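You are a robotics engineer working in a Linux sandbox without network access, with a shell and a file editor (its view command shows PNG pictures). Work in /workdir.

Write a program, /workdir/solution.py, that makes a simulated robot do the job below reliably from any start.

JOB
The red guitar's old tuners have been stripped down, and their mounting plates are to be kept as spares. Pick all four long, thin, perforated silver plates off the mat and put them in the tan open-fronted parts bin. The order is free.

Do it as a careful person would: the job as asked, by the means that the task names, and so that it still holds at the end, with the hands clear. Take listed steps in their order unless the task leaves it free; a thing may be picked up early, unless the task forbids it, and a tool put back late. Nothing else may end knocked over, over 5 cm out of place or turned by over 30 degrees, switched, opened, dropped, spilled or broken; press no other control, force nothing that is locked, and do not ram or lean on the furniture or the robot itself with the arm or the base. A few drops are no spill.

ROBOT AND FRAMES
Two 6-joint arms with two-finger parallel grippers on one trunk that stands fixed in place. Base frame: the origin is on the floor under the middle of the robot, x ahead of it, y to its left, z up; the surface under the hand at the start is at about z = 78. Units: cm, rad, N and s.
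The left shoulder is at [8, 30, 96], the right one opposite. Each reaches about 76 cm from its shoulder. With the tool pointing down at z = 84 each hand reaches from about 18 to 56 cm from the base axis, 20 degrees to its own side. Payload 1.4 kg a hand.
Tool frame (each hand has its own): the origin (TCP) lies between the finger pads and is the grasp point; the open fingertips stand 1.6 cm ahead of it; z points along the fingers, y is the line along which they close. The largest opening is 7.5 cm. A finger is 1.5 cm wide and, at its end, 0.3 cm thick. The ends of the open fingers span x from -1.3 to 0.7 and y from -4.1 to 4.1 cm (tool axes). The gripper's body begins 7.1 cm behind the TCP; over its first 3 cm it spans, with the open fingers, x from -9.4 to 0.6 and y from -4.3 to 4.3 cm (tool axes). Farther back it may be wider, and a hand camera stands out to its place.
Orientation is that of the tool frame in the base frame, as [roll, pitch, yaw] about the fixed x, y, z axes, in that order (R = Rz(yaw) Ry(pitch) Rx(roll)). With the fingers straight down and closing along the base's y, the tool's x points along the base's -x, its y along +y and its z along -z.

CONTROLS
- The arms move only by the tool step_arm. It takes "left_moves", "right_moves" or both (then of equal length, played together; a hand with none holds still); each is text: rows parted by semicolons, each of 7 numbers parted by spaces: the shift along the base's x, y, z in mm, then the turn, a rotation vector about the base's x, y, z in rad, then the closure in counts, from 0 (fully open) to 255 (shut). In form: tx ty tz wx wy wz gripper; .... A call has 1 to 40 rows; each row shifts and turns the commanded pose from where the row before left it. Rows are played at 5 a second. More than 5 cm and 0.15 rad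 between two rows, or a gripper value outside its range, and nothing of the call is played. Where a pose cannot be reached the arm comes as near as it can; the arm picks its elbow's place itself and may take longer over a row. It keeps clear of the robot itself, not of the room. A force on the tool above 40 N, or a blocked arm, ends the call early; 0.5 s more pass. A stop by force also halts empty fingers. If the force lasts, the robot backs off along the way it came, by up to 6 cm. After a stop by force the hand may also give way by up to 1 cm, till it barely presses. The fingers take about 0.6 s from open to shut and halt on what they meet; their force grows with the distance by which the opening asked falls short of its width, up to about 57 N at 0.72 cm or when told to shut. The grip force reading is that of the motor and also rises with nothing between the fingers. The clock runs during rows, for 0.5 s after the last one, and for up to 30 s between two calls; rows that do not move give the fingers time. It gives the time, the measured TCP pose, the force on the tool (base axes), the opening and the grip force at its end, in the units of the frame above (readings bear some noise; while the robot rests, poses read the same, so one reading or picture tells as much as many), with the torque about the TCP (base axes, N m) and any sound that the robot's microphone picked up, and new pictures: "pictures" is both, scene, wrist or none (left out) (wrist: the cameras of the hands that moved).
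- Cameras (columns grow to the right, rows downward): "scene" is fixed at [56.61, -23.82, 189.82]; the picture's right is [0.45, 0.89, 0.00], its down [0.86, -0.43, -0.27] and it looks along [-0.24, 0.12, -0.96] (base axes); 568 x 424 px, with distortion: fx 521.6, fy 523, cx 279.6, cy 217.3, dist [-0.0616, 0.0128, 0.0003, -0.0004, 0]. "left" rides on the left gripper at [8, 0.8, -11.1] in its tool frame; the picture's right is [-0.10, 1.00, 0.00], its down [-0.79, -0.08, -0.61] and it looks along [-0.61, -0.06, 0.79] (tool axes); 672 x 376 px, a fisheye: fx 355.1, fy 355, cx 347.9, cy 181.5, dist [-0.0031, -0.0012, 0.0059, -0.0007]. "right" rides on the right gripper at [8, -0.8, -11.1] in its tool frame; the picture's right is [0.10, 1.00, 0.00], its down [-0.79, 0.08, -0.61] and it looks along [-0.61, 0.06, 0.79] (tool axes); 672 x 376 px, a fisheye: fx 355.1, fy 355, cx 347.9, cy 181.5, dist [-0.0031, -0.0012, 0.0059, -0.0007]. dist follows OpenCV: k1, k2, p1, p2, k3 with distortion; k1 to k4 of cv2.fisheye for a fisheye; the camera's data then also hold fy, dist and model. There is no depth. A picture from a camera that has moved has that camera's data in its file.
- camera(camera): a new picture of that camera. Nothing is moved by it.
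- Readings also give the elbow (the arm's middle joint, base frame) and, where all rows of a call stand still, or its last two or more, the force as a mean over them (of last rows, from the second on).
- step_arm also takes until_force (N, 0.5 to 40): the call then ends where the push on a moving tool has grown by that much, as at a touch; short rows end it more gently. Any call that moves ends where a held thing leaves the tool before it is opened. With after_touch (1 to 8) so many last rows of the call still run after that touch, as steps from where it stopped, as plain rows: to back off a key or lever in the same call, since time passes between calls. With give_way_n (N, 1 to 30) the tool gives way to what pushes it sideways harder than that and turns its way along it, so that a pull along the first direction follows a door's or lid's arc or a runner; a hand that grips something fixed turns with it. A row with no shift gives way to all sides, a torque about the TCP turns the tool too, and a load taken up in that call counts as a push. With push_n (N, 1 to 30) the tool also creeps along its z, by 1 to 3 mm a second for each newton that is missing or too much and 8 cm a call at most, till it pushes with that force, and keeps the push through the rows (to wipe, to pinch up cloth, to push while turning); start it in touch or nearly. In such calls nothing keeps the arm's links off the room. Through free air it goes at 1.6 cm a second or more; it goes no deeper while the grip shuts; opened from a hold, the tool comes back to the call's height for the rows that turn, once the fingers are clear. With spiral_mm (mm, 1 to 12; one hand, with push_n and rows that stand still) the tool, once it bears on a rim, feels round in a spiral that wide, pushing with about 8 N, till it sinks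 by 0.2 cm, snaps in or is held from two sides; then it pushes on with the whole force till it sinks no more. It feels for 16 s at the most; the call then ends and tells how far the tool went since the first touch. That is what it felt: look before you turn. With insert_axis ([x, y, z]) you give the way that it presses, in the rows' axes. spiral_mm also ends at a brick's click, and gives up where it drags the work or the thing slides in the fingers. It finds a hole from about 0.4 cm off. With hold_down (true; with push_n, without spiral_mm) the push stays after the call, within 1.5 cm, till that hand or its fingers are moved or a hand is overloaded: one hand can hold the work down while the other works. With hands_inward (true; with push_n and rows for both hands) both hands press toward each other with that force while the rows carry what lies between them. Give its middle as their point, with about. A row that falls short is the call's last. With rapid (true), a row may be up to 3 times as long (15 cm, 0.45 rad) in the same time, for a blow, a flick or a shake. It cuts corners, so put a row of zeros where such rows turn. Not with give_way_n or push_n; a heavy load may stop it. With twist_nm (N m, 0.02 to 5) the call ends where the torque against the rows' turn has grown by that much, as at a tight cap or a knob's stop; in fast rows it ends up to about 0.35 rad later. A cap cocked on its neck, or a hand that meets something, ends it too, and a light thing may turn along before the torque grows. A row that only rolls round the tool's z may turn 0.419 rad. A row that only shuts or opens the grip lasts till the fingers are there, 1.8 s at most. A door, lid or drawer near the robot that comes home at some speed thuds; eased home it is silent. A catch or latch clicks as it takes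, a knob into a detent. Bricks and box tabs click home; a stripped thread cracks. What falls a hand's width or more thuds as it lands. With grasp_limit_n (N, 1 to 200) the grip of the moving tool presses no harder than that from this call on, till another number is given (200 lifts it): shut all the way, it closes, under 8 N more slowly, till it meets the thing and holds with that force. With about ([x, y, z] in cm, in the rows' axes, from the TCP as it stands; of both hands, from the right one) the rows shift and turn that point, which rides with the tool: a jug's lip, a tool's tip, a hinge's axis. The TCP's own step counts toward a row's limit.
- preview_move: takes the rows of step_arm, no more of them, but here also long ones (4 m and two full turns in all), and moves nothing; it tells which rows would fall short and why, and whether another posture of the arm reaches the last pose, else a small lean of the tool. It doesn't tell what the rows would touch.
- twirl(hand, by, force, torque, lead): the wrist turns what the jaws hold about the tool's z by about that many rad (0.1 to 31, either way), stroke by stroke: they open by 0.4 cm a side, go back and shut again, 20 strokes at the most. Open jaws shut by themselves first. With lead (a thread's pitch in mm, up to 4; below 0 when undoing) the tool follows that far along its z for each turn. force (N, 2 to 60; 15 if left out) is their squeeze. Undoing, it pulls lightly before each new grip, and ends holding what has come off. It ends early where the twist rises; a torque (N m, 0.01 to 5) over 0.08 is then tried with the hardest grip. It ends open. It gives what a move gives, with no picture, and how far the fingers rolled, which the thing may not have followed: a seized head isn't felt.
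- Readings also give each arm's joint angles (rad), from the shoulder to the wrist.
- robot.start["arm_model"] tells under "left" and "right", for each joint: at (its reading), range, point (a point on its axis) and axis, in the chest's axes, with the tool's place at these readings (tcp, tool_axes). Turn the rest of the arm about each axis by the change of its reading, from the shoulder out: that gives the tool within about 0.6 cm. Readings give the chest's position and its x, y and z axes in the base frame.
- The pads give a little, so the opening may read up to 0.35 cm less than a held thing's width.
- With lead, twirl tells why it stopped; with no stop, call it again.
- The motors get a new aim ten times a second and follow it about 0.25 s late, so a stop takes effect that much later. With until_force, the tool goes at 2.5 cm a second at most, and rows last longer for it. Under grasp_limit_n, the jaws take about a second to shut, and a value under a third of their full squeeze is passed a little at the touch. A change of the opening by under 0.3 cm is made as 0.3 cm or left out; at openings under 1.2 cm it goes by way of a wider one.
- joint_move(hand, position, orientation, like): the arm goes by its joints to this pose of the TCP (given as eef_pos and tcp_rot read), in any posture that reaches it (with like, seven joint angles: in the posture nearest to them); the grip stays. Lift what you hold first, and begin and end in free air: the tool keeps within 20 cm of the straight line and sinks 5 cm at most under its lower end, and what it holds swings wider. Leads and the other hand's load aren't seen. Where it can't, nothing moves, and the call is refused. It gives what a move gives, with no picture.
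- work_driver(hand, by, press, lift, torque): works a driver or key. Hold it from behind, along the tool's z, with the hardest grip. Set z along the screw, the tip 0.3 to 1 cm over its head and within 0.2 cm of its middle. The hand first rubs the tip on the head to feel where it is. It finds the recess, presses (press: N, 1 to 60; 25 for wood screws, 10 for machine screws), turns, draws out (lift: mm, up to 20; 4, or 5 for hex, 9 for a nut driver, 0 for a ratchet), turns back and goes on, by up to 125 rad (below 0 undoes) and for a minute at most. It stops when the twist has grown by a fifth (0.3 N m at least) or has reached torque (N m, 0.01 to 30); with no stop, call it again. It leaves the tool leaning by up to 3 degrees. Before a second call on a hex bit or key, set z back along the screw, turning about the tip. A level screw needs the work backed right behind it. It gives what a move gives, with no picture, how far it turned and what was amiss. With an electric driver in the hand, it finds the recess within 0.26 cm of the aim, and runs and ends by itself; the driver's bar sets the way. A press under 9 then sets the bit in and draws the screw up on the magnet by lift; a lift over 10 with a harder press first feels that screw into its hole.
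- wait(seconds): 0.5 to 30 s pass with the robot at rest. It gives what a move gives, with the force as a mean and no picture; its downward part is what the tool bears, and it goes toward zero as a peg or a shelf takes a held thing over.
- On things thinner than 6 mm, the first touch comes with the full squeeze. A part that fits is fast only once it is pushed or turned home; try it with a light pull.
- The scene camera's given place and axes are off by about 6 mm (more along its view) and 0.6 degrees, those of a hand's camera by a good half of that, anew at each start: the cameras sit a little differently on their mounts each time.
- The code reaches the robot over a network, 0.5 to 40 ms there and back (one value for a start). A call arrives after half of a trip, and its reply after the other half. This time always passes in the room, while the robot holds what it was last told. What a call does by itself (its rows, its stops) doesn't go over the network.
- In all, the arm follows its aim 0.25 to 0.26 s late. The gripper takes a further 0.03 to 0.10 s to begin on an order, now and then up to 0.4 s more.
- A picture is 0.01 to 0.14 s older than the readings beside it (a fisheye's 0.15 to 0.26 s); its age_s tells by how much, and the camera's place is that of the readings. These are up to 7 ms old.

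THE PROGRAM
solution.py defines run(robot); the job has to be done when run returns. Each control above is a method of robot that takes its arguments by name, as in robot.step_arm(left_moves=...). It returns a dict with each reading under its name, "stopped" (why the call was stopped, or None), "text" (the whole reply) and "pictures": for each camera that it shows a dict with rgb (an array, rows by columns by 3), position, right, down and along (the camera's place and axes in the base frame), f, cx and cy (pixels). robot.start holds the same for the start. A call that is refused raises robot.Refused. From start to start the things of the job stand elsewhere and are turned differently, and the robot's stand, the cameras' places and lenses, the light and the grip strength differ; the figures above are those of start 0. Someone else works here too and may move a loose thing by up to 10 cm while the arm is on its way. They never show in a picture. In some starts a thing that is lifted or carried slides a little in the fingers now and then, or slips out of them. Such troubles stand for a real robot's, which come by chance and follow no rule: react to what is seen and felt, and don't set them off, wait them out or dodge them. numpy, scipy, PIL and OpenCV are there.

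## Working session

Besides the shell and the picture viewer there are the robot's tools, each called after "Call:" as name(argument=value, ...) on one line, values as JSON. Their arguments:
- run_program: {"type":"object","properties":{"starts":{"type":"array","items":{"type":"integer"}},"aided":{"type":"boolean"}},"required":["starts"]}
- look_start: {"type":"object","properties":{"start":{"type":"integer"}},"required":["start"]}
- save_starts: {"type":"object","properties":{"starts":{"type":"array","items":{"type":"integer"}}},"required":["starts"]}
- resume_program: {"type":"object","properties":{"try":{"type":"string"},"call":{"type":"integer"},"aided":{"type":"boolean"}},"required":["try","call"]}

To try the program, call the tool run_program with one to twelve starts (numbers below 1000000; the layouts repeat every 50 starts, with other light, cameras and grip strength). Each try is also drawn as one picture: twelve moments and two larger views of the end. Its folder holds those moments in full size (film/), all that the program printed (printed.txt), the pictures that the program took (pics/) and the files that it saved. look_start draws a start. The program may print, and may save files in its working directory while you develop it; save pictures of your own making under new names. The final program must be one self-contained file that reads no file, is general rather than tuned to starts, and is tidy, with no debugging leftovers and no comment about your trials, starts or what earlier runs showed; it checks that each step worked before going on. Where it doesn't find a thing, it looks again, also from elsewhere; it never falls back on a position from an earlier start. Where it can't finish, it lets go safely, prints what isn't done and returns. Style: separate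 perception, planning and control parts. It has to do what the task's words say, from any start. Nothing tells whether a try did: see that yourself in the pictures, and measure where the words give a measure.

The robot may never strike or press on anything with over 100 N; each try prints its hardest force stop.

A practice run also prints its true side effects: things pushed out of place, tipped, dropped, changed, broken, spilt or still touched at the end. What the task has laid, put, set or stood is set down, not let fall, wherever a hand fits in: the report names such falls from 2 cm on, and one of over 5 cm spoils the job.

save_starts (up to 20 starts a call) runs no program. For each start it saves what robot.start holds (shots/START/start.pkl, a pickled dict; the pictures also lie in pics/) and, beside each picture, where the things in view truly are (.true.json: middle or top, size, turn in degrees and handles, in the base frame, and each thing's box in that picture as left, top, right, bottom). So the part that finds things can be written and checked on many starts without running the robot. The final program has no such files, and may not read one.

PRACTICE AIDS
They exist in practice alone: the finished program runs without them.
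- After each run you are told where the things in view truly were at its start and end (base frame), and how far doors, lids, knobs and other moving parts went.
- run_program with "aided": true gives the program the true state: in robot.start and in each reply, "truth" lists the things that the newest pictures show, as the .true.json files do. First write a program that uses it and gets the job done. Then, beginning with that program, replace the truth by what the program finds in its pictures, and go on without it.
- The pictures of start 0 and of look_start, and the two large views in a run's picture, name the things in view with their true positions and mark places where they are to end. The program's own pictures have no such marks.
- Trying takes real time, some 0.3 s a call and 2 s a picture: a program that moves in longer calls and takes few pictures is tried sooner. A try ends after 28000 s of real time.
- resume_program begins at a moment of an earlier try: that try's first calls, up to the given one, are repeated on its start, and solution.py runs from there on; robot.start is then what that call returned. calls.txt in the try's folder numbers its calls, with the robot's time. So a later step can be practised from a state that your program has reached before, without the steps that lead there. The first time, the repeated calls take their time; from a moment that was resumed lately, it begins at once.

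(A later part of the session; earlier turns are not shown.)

Call:
run_program(starts=[18,13,4,19,15], aided=true)

```text
start 18: the program ran to its end; ended at 277 s after 122 calls; force stops 0; side effects: none; picture: runs/008_start18/film.png
truly, at the start (base frame, cm): tuner plate middle [50.6, -9.9, 78.2], turned -60.0 degrees; parts bin middle [48.0, 7.0, 84.2], turned -90.0 degrees; tuner plate middle [39.4, -4.1, 78.2], turned -6.0 degrees; tuner plate middle [60.1, 22.9, 78.2], turned 139.0 degrees; tuner plate middle [29.3, 25.1, 78.2], turned 74.0 degrees; stock tuner key middle [51.5, 10.7, 79.6], turned to 0.0 degrees (shut 0.0, open 360.0); stock tuner middle [51.7, 8.4, 79.5], turned 145.0 degrees; stock tuner key middle [55.0, 10.6, 79.6], turned to 0.0 degrees (shut 0.0, open 360.0); stock tuner middle [55.9, 8.4, 79.5], turned 163.0 degrees; steel parts dish middle [66.0, 37.0, 80.1], turned -90.0 degrees; stock tuner key middle [51.1, 5.2, 79.6], turned to 0.0 degrees (shut 0.0, open 360.0); red guitar low E-string tuning key middle [69.3, -36.4, 85.0], turned to 0.0 degrees (shut 0.0, open 360.0); stock tuner key middle [54.7, 4.9, 79.6], turned to 0.0 degrees (shut 0.0, open 360.0); stock tuner middle [51.8, 2.9, 79.5], turned 154.0 degrees; red guitar A-string tuning key middle [71.5, -33.3, 84.5], turned to 0.0 degrees (shut 0.0, open 360.0); low E tuner middle [71.6, -37.6, 85.0], turned to -0.0 degrees (shut -1.0, open 1.0)
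truly, at the end (base frame, cm): tuner plate middle [44.3, 8.9, 79.0], turned -172.0 degrees; parts bin middle [48.0, 7.0, 84.2], turned -90.0 degrees; tuner plate middle [43.8, 6.3, 78.8], turned 2.0 degrees; tuner plate middle [44.1, 5.5, 78.6], turned -177.0 degrees; tuner plate middle [44.0, 8.8, 78.6], turned 3.0 degrees; red guitar's saddle middle [34.7, -89.8, 88.3], turned -128.0 degrees; red cutaway guitar middle [54.2, -64.4, 83.3], turned -128.0 degrees
truly, parts that move: stock tuner key turns from 0 (shut) to 360 (open) degrees: 0 at the start, 0 to 0 on the way, 0 at the end; stock tuner key turns from 0 (shut) to 360 (open) degrees: 0 at the start, 0 to 0 on the way, 0 at the end; stock tuner key turns from 0 (shut) to 360 (open) degrees: 0 at the start, 0 to 0 on the way, 0 at the end; red guitar low E-string tuning key turns from 0 (shut) to 360 (open) degrees: 0 at the start, 0 to 0 on the way, 0 at the end; stock tuner key turns from 0 (shut) to 360 (open) degrees: 0 at the start, 0 to 0 on the way, 0 at the end; red guitar A-string tuning key turns from 0 (shut) to 360 (open) degrees: 0 at the start, 0 to 0 on the way, 0 at the end; low E tuner turns from -1 (shut) to 1 (open) degrees: -0 at the start, -0 to -0 on the way, -0 at the end; low E string post turns from 0 (shut) to 360 (open) degrees: -0 at the start, -0 to -0 on the way, -0 at the end
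left hand: the plate isn't where it was
All four plates were laid in the bin, and none is left on the mat.

start 13: the program ran to its end; ended at 256 s after 116 calls; force stops 0; side effects: none; picture: runs/008_start13/film.png
truly, at the start (base frame, cm): tuner plate middle [50.6, -18.8, 78.2], turned -24.0 degrees; parts bin middle [42.9, -2.7, 84.2], turned 94.0 degrees; tuner plate middle [35.9, -20.0, 78.2], turned 133.0 degrees; tuner plate middle [63.7, 7.2, 78.2], turned -146.0 degrees; tuner plate middle [41.1, 14.9, 78.2], turned 77.0 degrees; stock tuner key middle [39.7, -6.6, 79.6], turned to 0.0 degrees (shut 0.0, open 360.0); stock tuner key middle [36.2, -6.7, 79.6], turned to 0.0 degrees (shut 0.0, open 360.0); stock tuner middle [39.3, -4.3, 79.5], turned -31.0 degrees; stock tuner middle [35.1, -4.7, 79.5], turned -13.0 degrees; stock tuner middle [38.9, 1.1, 79.5], turned -22.0 degrees; stock tuner key middle [39.6, -1.1, 79.6], turned to 0.0 degrees (shut 0.0, open 360.0); stock tuner key middle [36.1, -1.1, 79.6], turned to 0.0 degrees (shut 0.0, open 360.0); stock tuner middle [34.7, 0.8, 79.5], turned -4.0 degrees; steel parts dish middle [71.0, 27.0, 80.1], turned -90.0 degrees; polishing cloth middle [69.0, 53.0, 78.7], its own corners [[60.2, 58.3, 78.3], [62.1, 44.8, 78.6], [77.9, 46.7, 78.7], [75.8, 61.5, 78.4]], 95% lying open; red guitar low E-string tuning key middle [74.3, -46.4, 85.0], turned to 0.0 degrees (shut 0.0, open 360.0)
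truly, at the end (base frame, cm): tuner plate middle [47.1, -1.1, 78.6], turned 2.0 degrees; parts bin middle [42.9, -2.7, 84.2], turned 94.0 degrees; tuner plate middle [47.3, -2.7, 79.0], turned -180.0 degrees; tuner plate middle [48.0, -1.6, 79.2], turned -178.0 degrees; tuner plate middle [48.0, -2.9, 78.6], turned -177.0 degrees; red guitar's saddle middle [39.7, -99.8, 88.3], turned -128.0 degrees; red cutaway guitar middle [59.2, -74.4, 83.3], turned -128.0 degrees
truly, parts that move: stock tuner key turns from 0 (shut) to 360 (open) degrees: 0 at the start, 0 to 0 on the way, 0 at the end; stock tuner key turns from 0 (shut) to 360 (open) degrees: 0 at the start, 0 to 0 on the way, 0 at the end; stock tuner key turns from 0 (shut) to 360 (open) degrees: 0 at the start, 0 to 0 on the way, 0 at the end; stock tuner key turns from 0 (shut) to 360 (open) degrees: 0 at the start, 0 to 0 on the way, 0 at the end; red guitar low E-string tuning key turns from 0 (shut) to 360 (open) degrees: 0 at the start, 0 to 0 on the way, 0 at the end; red guitar A-string tuning key turns from 0 (shut) to 360 (open) degrees: 0 at the start, 0 to 0 on the way, 0 at the end; red guitar D-string tuning key turns from 0 (shut) to 360 (open) degrees: 0 at the start, 0 to 0 on the way, 0 at the end; stock tuner post turns from 0 (shut) to 360 (open) degrees: 0 at the start, 0 to 0 on the way, 0 at the end
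All four plates were laid in the bin, and none is left on the mat.

start 4: the program ran to its end; ended at 306 s after 143 calls; force stops 0; side effects: none; picture: runs/008_start4/film.png
truly, at the start (base frame, cm): tuner plate middle [59.8, -12.5, 78.2], turned -16.0 degrees; parts bin middle [51.5, 5.2, 84.2], turned 97.0 degrees; tuner plate middle [45.7, -9.7, 78.2], turned 3.0 degrees; tuner plate middle [68.1, 22.8, 78.2], turned -143.0 degrees; tuner plate middle [39.6, 32.2, 78.2], turned 12.0 degrees; stock tuner middle [43.1, 8.2, 79.5], turned 0.0 degrees; stock tuner middle [47.3, 8.8, 79.5], turned -18.0 degrees; stock tuner key middle [44.6, 6.4, 79.6], turned to 0.0 degrees (shut 0.0, open 360.0); stock tuner key middle [48.1, 6.6, 79.6], turned to 0.0 degrees (shut 0.0, open 360.0); stock tuner middle [43.8, 2.8, 79.5], turned -9.0 degrees; stock tuner middle [48.0, 3.4, 79.5], turned -28.0 degrees; stock tuner key middle [45.0, 0.8, 79.6], turned to 0.0 degrees (shut 0.0, open 360.0); stock tuner key middle [48.5, 1.1, 79.6], turned to 0.0 degrees (shut 0.0, open 360.0); steel parts dish middle [71.0, 37.0, 80.1], turned -90.0 degrees; red guitar low E-string tuning key middle [74.3, -36.4, 85.0], turned to 0.0 degrees (shut 0.0, open 360.0); red guitar A-string tuning key middle [76.5, -33.3, 84.5], turned to 0.0 degrees (shut 0.0, open 360.0)
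truly, at the end (base frame, cm): tuner plate middle [56.0, 7.8, 78.6], turned 13.0 degrees; parts bin middle [51.5, 5.2, 84.2], turned 97.0 degrees; tuner plate middle [56.1, 4.7, 78.9], turned 3.0 degrees; tuner plate middle [55.8, 6.7, 78.9], turned -178.0 degrees; tuner plate middle [56.7, 3.3, 78.6], turned -14.0 degrees; red guitar's saddle middle [39.7, -89.8, 88.3], turned -128.0 degrees; red cutaway guitar middle [59.2, -64.4, 83.3], turned -128.0 degrees
truly, parts that move: stock tuner key turns from 0 (shut) to 360 (open) degrees: 0 at the start, 0 to 0 on the way, 0 at the end; stock tuner key turns from 0 (shut) to 360 (open) degrees: 0 at the start, 0 to 0 on the way, 0 at the end; stock tuner key turns from 0 (shut) to 360 (open) degrees: 0 at the start, 0 to 0 on the way, 0 at the end; stock tuner key turns from 0 (shut) to 360 (open) degrees: 0 at the start, 0 to 0 on the way, 0 at the end; red guitar low E-string tuning key turns from 0 (shut) to 360 (open) degrees: 0 at the start, 0 to 0 on the way, 0 at the end; red guitar A-string tuning key turns from 0 (shut) to 360 (open) degrees: 0 at the start, 0 to 0 on the way, 0 at the end; low E tuner turns from -1 (shut) to 1 (open) degrees: -0 at the start, -0 to -0 on the way, -0 at the end; low E string post turns from 0 (shut) to 360 (open) degrees: -0 at the start, -0 to -0 on the way, -0 at the end
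All four plates were laid in the bin, and none is left on the mat.

start 19: the program ran to its end; ended at 313 s after 141 calls; force stops 0; side effects: none; picture: runs/008_start19/film.png
truly, at the start (base frame, cm): tuner plate middle [54.4, -8.6, 78.2], turned 176.0 degrees; parts bin middle [48.0, 2.0, 84.2], turned -90.0 degrees; tuner plate middle [30.7, -9.4, 78.2], turned -173.0 degrees; tuner plate middle [48.8, 14.8, 78.2], turned 165.0 degrees; tuner plate middle [43.5, 29.1, 78.2], turned -158.0 degrees; steel parts dish middle [66.0, 32.0, 80.1], turned -90.0 degrees; stock tuner key middle [51.5, 5.7, 79.6], turned to 0.0 degrees (shut 0.0, open 360.0); stock tuner key middle [55.0, 5.6, 79.6], turned to 0.0 degrees (shut 0.0, open 360.0); stock tuner middle [51.7, 3.4, 79.5], turned 145.0 degrees; stock tuner middle [51.8, -2.1, 79.5], turned 154.0 degrees; red guitar low E-string tuning key middle [69.3, -41.4, 85.0], turned to 0.0 degrees (shut 0.0, open 360.0); stock tuner middle [55.9, 3.4, 79.5], turned 163.0 degrees; red guitar A-string tuning key middle [71.5, -38.3, 84.5], turned to 0.0 degrees (shut 0.0, open 360.0); stock tuner key middle [51.1, 0.2, 79.6], turned to 0.0 degrees (shut 0.0, open 360.0); stock tuner middle [56.0, -2.0, 79.5], turned 172.0 degrees; low E tuner middle [71.6, -42.6, 85.0], turned to -0.0 degrees (shut -1.0, open 1.0)
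truly, at the end (base frame, cm): tuner plate middle [44.1, 1.5, 79.0], turned -179.0 degrees; parts bin middle [48.0, 2.0, 84.2], turned -90.0 degrees; tuner plate middle [44.0, 3.4, 78.8], turned -174.0 degrees; tuner plate middle [43.9, 0.7, 78.6], turned 179.0 degrees; tuner plate middle [43.8, 4.5, 78.6], turned 179.0 degrees; red guitar's saddle middle [34.7, -94.8, 88.3], turned -128.0 degrees; red cutaway guitar middle [54.2, -69.4, 83.3], turned -128.0 degrees
truly, parts that move: stock tuner key turns from 0 (shut) to 360 (open) degrees: 0 at the start, 0 to 0 on the way, 0 at the end; stock tuner key turns from 0 (shut) to 360 (open) degrees: 0 at the start, 0 to 0 on the way, 0 at the end; red guitar low E-string tuning key turns from 0 (shut) to 360 (open) degrees: 0 at the start, 0 to 0 on the way, 0 at the end; red guitar A-string tuning key turns from 0 (shut) to 360 (open) degrees: 0 at the start, 0 to 0 on the way, 0 at the end; stock tuner key turns from 0 (shut) to 360 (open) degrees: 0 at the start, 0 to 0 on the way, 0 at the end; low E tuner turns from -1 (shut) to 1 (open) degrees: -0 at the start, -0 to -0 on the way, -0 at the end; low E string post turns from 0 (shut) to 360 (open) degrees: -0 at the start, -0 to -0 on the way, -0 at the end; red guitar D-string tuning key turns from 0 (shut) to 360 (open) degrees: 0 at the start, 0 to 0 on the way, 0 at the end
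All four plates were laid in the bin, and none is left on the mat.

start 15: the program ran to its end; ended at 336 s after 152 calls; force stops 0; side effects: none; picture: runs/008_start15/film.png
truly, at the start (base frame, cm): tuner plate middle [64.6, -14.9, 78.2], turned 17.0 degrees; parts bin middle [54.8, 4.5, 84.2], turned 66.0 degrees; tuner plate middle [45.5, -12.8, 78.2], turned -12.0 degrees; tuner plate middle [54.7, 24.3, 78.2], turned 179.0 degrees; tuner plate middle [56.1, 28.1, 78.2], turned 0.0 degrees; stock tuner middle [49.2, 11.4, 79.5], turned -32.0 degrees; stock tuner key middle [49.5, 9.1, 79.6], turned to 0.0 degrees (shut 0.0, open 360.0); stock tuner middle [53.0, 9.8, 79.5], turned -50.0 degrees; stock tuner middle [47.0, 6.4, 79.5], turned -41.0 degrees; stock tuner key middle [52.7, 7.5, 79.6], turned to 0.0 degrees (shut 0.0, open 360.0); stock tuner key middle [47.0, 4.1, 79.6], turned to 0.0 degrees (shut 0.0, open 360.0); stock tuner middle [50.8, 4.8, 79.5], turned -59.0 degrees; stock tuner key middle [50.1, 2.6, 79.6], turned to 0.0 degrees (shut 0.0, open 360.0); steel parts dish middle [71.0, 32.0, 80.1], turned -90.0 degrees; red guitar low E-string tuning key middle [74.3, -41.4, 85.0], turned to 0.0 degrees (shut 0.0, open 360.0); red guitar A-string tuning key middle [76.5, -38.3, 84.5], turned to 0.0 degrees (shut 0.0, open 360.0)
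truly, at the end (base frame, cm): tuner plate middle [59.9, 3.0, 78.9], turned -28.0 degrees; parts bin middle [54.8, 4.5, 84.2], turned 66.0 degrees; tuner plate middle [59.1, 1.3, 79.2], turned -27.0 degrees; tuner plate middle [59.6, 2.3, 78.8], turned 152.0 degrees; tuner plate middle [59.1, 1.2, 78.6], turned -26.0 degrees; red guitar's saddle middle [39.7, -94.8, 88.3], turned -128.0 degrees; red cutaway guitar middle [59.2, -69.4, 83.3], turned -128.0 degrees
truly, parts that move: stock tuner key turns from 0 (shut) to 360 (open) degrees: 0 at the start, 0 to 0.1 on the way, 0.1 at the end; stock tuner key turns from 0 (shut) to 360 (open) degrees: 0 at the start, 0 to 0.1 on the way, 0.1 at the end; stock tuner key turns from 0 (shut) to 360 (open) degrees: 0 at the start, 0 to 0.1 on the way, 0.1 at the end; stock tuner key turns from 0 (shut) to 360 (open) degrees: 0 at the start, 0 to 0 on the way, 0 at the end; red guitar low E-string tuning key turns from 0 (shut) to 360 (open) degrees: 0 at the start, 0 to 0 on the way, 0 at the end; red guitar A-string tuning key turns from 0 (shut) to 360 (open) degrees: 0 at the start, 0 to 0 on the way, 0 at the end; low E tuner turns from -1 (shut) to 1 (open) degrees: -0 at the start, -0 to -0 on the way, -0 at the end; low E string post turns from 0 (shut) to 360 (open) degrees: -0 at the start, -0 to -0 on the way, -0 at the end
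All four plates were laid in the bin, and none is left on the mat.
```

```bash
cd /workdir && ls && wc -l dev/p*.py dev/hooks.py && cat dev/build.sh dev/brief.sh && ls runs
```

```text
dev
pics
runs
shots
solution.py
start0
  221 dev/p1.py
  488 dev/p2.py
  452 dev/p3.py
  353 dev/p4.py
   63 dev/hooks.py
 1577 total
#!/bin/sh
# dev/build.sh [dev|final] [extra files]
cd /workdir; m=$1; shift
cat dev/p1.py dev/p2.py dev/p3.py dev/p4.py > solution.py
[ "$m" = final ] || cat dev/hooks.py "$@" >> solution.py
python3 -c "import ast;ast.parse(open('/workdir/solution.py').read())"
#!/bin/sh
# short view of a run's logs
for d in /workdir/runs/$1*; do echo "== $d"; grep -E "TOUCH|STAGE|PRINT|BAD|TEXT|LAY|cpu" $d/log.txt | cut -c1-${2:-140}; done
002_start5
003_start14
004_start14
005_start14
006_start50
006_start51
006_start52
006_start53
006_start54
006_start55
006_start57
006_start58
006_start59
006_start60
007_start14
008_start13
008_start15
008_start18
008_start19
008_start4
```

```bash
cd /workdir && cat dev/p1.py
```

```text
"""Pick the four tuner plates off the mat and lay them in the parts bin.

Units are cm, rad and N. Poses are 4 x 4 matrices in the base frame.

Models      shapes of the plate, the bin and the hand; the arm's kinematics
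Perception  finds the bin and the plates, and where each hand truly is
Planning    chooses a hand, a pinch, a place in the bin and clear ways between
Control     plays the plans, and checks every step before it goes on
"""
import itertools
from dataclasses import dataclass, field, replace

import cv2
import numpy as np
from scipy.optimize import least_squares, minimize
from scipy.spatial.transform import Rotation

# =============================================================================
# Models
# =============================================================================

PLATE_COUNT = 4
MAT_Z = 78.0
PLATE_HALF = np.array([5.9, 0.9, 0.2])
PLATE_Z = MAT_Z + PLATE_HALF[2]
PLATE_HOLES = (-3.6, 0.0, 3.6)
PLATE_NOTCHES = (-2.6, 1.0, 4.6)
PLATE_HALF_OUTLINE = np.array([
    (5.78, 0.0), (5.9, 0.3), (5.8, 0.66), (5.5, 0.86), (4.95, 0.88), (4.82, 0.62), (4.38, 0.62),
    (4.24, 0.9), (1.36, 0.89), (1.22, 0.62), (0.78, 0.62), (0.64, 0.9), (-2.24, 0.89),
    (-2.38, 0.62), (-2.82, 0.62), (-2.96, 0.9), (-5.0, 0.88), (-5.5, 0.84), (-5.8, 0.66),
    (-5.9, 0.3)])

# The bin's frame lies on the mat under its middle, with x toward the open front.
BIN_TOP = np.array([11.72, 7.47, 12.5])
BIN_FOOT = np.array([11.5, 7.12, 0.0])
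BIN_LIP = 6.5
BIN_FLOOR = 0.5
BIN_SOLIDS = np.array([
    [(-11.75, 6.7, 0), (11.75, 7.5, 12.5)],         # side walls
    [(-11.75, -7.5, 0), (11.75, -6.7, 12.5)],
    [(-11.75, -7.5, 0), (-11.0, 7.5, 12.5)],        # back wall and its ledge
    [(-11.75, -7.5, 11.0), (-10.2, 7.5, 12.5)],
    [(10.95, -7.5, 0), (11.75, 7.5, 6.6)],          # front lip
    [(-11.0, -6.7, 0), (-2.4, 6.7, 3.2)]])          # the parts kept at the back
TRUNK_SOLID = np.array([[(-15, -40, 84), (13.5, 40, 93)]])

FULL_OPENING = 7.5
FINGERTIP = np.array([-0.3, 0.0, 1.6])
CAMERA_IN_TOOL = np.array([8.0, 0.0, -11.1])
TOOL_DOWN = np.diag([-1.0, 1.0, -1.0, 1.0])


def shift(x=0.0, y=0.0, z=0.0):
    """Translations; like turn(), it takes numbers or arrays."""
    offset = np.stack(np.broadcast_arrays(x, y, z), -1)
    pose = np.tile(np.eye(4), offset.shape[:-1] + (1, 1))
    pose[..., :3, 3] = offset
    return pose


def turn(axis, angle):
    i, j = {"x": (1, 2), "y": (2, 0), "z": (0, 1)}[axis]
    pose = np.tile(np.eye(4), np.shape(angle) + (1, 1))
    pose[..., i, i] = pose[..., j, j] = np.cos(angle)
    pose[..., j, i] = np.sin(angle)
    pose[..., i, j] = -np.sin(angle)
    return pose


def make_pose(rotation, position):
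    pose = shift(*position)
    pose[:3, :3] = rotation
    return pose


def flat_pose(x, y, z, yaw):
    return shift(x, y, z) @ turn("z", yaw)


def yaw_of(pose):
    return np.arctan2(pose[..., 1, 0], pose[..., 0, 0])


def apply(pose, points):
    return points @ np.swapaxes(pose[..., :3, :3], -1, -2) + pose[..., None, :3, 3]


def nudge(pose, step):
    """The pose shifted by step[:3] and turned about its origin by the vector step[3:]."""
    return make_pose(Rotation.from_rotvec(step[3:]).as_matrix() @ pose[:3, :3],
                     pose[:3, 3] + step[:3])


def step_between(first, second):
    """The inverse of nudge()."""
    rotation = Rotation.from_matrix(second[:3, :3] @ first[:3, :3].T)
    return np.r_[second[:3, 3] - first[:3, 3], rotation.as_rotvec()]


def gap_between(first, second):
    step = step_between(first, second)
    return np.linalg.norm(step[:3]), np.linalg.norm(step[3:])


def straight_way(first, second, length=2.0, angle=0.1):
    """Evenly spaced poses after the first, up to and with the second."""
    distance, rotation = gap_between(first, second)
    count = max(1, int(np.ceil(max(distance / length, rotation / angle))))
    step = step_between(first, second)
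    return np.array([nudge(first, step * k / count) for k in range(1, count + 1)])


def grid(*axes):
    """All combinations of the values, one array for each axis."""
    return np.array(list(itertools.product(*axes)), float).T


def box_skin(low, high, spacing=1.3):
    """Points on the surface of a box."""
    axes = [np.linspace(a, b, int(np.ceil((b - a) / spacing)) + 1) for a, b in zip(low, high)]
    points = grid(*axes).T
    return points[(np.isclose(points, low) | np.isclose(points, high)).any(1)]


def finger_points(opening, side):
    """Points on the back of one finger (side is 1 or -1), in the tool frame."""
    points = []
    for z, rear, front, thickness in [
            (1.6, -0.75, 0.15, 0.3), (0.8, -1.3, 0.3, 0.5), (-0.3, -2.2, 0.4, 0.9),
            (-1.6, -3.3, 0.5, 1.3), (-2.8, -4.4, 0.6, 1.7), (-3.9, -5.7, 0.7, 2.1),
            (-4.7, -7.3, 0.8, 2.4), (-5.5, -9.3, 0.8, 2.6), (-6.5, -9.3, 0.8, 2.6)]:
        along = np.linspace(rear, front, int(np.ceil((front - rear) / 1.3)) + 1)
        points += [(x, side * (opening / 2 + thickness), z) for x in along]
        points += [(x, side * opening / 2, z) for x in (rear, front)]
    return np.array(points)


def _palm_points():
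    angle, z = grid(np.arange(10) * np.pi / 5, np.arange(-19.0, -10.0, 1.9))
    motor = np.c_[-4.4 + 3.0 * np.cos(angle), 3.0 * np.sin(angle), z]
    camera = apply(shift(8.75, 0, -12.05) @ turn("y", -0.66),
                   box_skin((-1.15, -2.0, -1.15), (1.15, 2.0, 1.15), 2.0))
    stalk = grid(np.arange(-1.0, 8.0, 1.2), (-1.0, 1.0), (-11.5,)).T
    return np.vstack([box_skin((-9.4, -4.3, -10.1), (0.6, 4.3, -7.1), 1.5),
                      box_skin((-9.4, -1.8, -12.0), (-7.4, 1.8, -10.1), 2.0),
                      motor, camera, stalk])


PALM_POINTS = _palm_points()
PLATE_POINTS = box_skin(-PLATE_HALF, PLATE_HALF, 1.8)


def hand_points(opening, load=None):
    """The hand's surface in the tool frame, with a plate held at the pose `load`."""
    parts = [finger_points(opening, 1), finger_points(opening, -1), PALM_POINTS]
    return np.vstack(parts if load is None else parts + [apply(load, PLATE_POINTS)])


class Kinematics:
    """One arm's joints and links, and the running estimate of how its readings err.

    The true tool pose is forward(readings + error[:6]), shifted by error[6:].
    """

    SHOULDER, UPPER_ARM, FOREARM, WRIST = 2.0, 26.4, (-6.0, 24.5), 7.4
    TOOL = (4.4, 0.0, 16.63)
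    ELBOW_MIN = 0.5                     # below this the arm is all but stretched out
    ERROR_SPREAD = np.array([0.015, 0.02, 0.03, 0.06, 0.06, 0.06, 1.0, 1.0, 0.7])
    ERROR_DRIFT = np.array([0.002, 0.002, 0.003, 0.012, 0.012, 0.012, 0.15, 0.15, 0.15])

    def __init__(self, start, side):
        model = start["arm_model"][side]
        self.side = side
        self.base = np.array(start["chest position"]) + [*model["point"][0][:2], 0.0]
        self.sign = np.sign(model["axis"][0][2])
        self.low, self.high = np.delete(np.array(model["range"]), 2, 0).T
        self.low[2] = self.ELBOW_MIN
        self.error = np.zeros(9)
        self.covariance = np.diag(self.ERROR_SPREAD ** 2)

    def forward(self, joints):
        q = np.moveaxis(np.asarray(joints), -1, 0)
        return (shift(*self.base) @ turn("z", self.sign * q[0]) @ shift(x=self.SHOULDER)
                @ turn("y", q[1]) @ shift(z=self.UPPER_ARM)
                @ turn("y", q[2]) @ shift(x=self.FOREARM[0], z=self.FOREARM[1])
                @ turn("y", q[3]) @ shift(z=self.WRIST)
                @ turn("x", self.sign * (q[4] - np.pi / 2)) @ turn("z", self.sign * q[5])
                @ shift(*self.TOOL))

    def true_pose(self, joints, error=None):
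        error = self.error if error is None else error
        return shift(*error[6:]) @ self.forward(joints + error[:6])

    def joints_for(self, pose):
        """The readings at which the tool truly has this pose; stretched out if it is too far."""
        wrist = (pose @ shift(*-np.array(self.TOOL)))[..., :3, 3] - self.base - self.error[6:]
        swing = np.arctan2(wrist[..., 1], wrist[..., 0])
        local = turn("z", -swing) @ pose
        dip = np.arctan2(local[..., 0, 2], local[..., 2, 2]) % (2 * np.pi)
        out = np.hypot(wrist[..., 0], wrist[..., 1]) - self.SHOULDER - self.WRIST * np.sin(dip)
        up = wrist[..., 2] - self.WRIST * np.cos(dip)
        upper, fore = self.UPPER_ARM, np.hypot(*self.FOREARM)
        cosine = np.clip((out ** 2 + up ** 2 - upper ** 2 - fore ** 2) / (2 * upper * fore), -1, 1)
        bend = np.arccos(cosine)
        shoulder = np.arctan2(out, up) - np.arctan2(fore * np.sin(bend), upper + fore * cosine)
        elbow = bend - np.arctan2(*self.FOREARM)
        return np.stack([
            self.sign * swing, shoulder, elbow, dip - shoulder - elbow,
            np.pi / 2 - self.sign * np.arcsin(np.clip(local[..., 1, 2], -1, 1)),
            self.sign * np.arctan2(local[..., 1, 0], local[..., 1, 1])], -1) - self.error[:6]

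    def slacks(self, joints):
        """How far each joint is from its nearer end."""
        slacks = np.minimum(joints - self.low, self.high - joints)
        slacks[..., 2] *= 0.4           # a nearly straight elbow has little reach left to give
        return slacks

    def slack_at(self, poses):
        return self.slacks(self.joints_for(poses)).min(-1)
```

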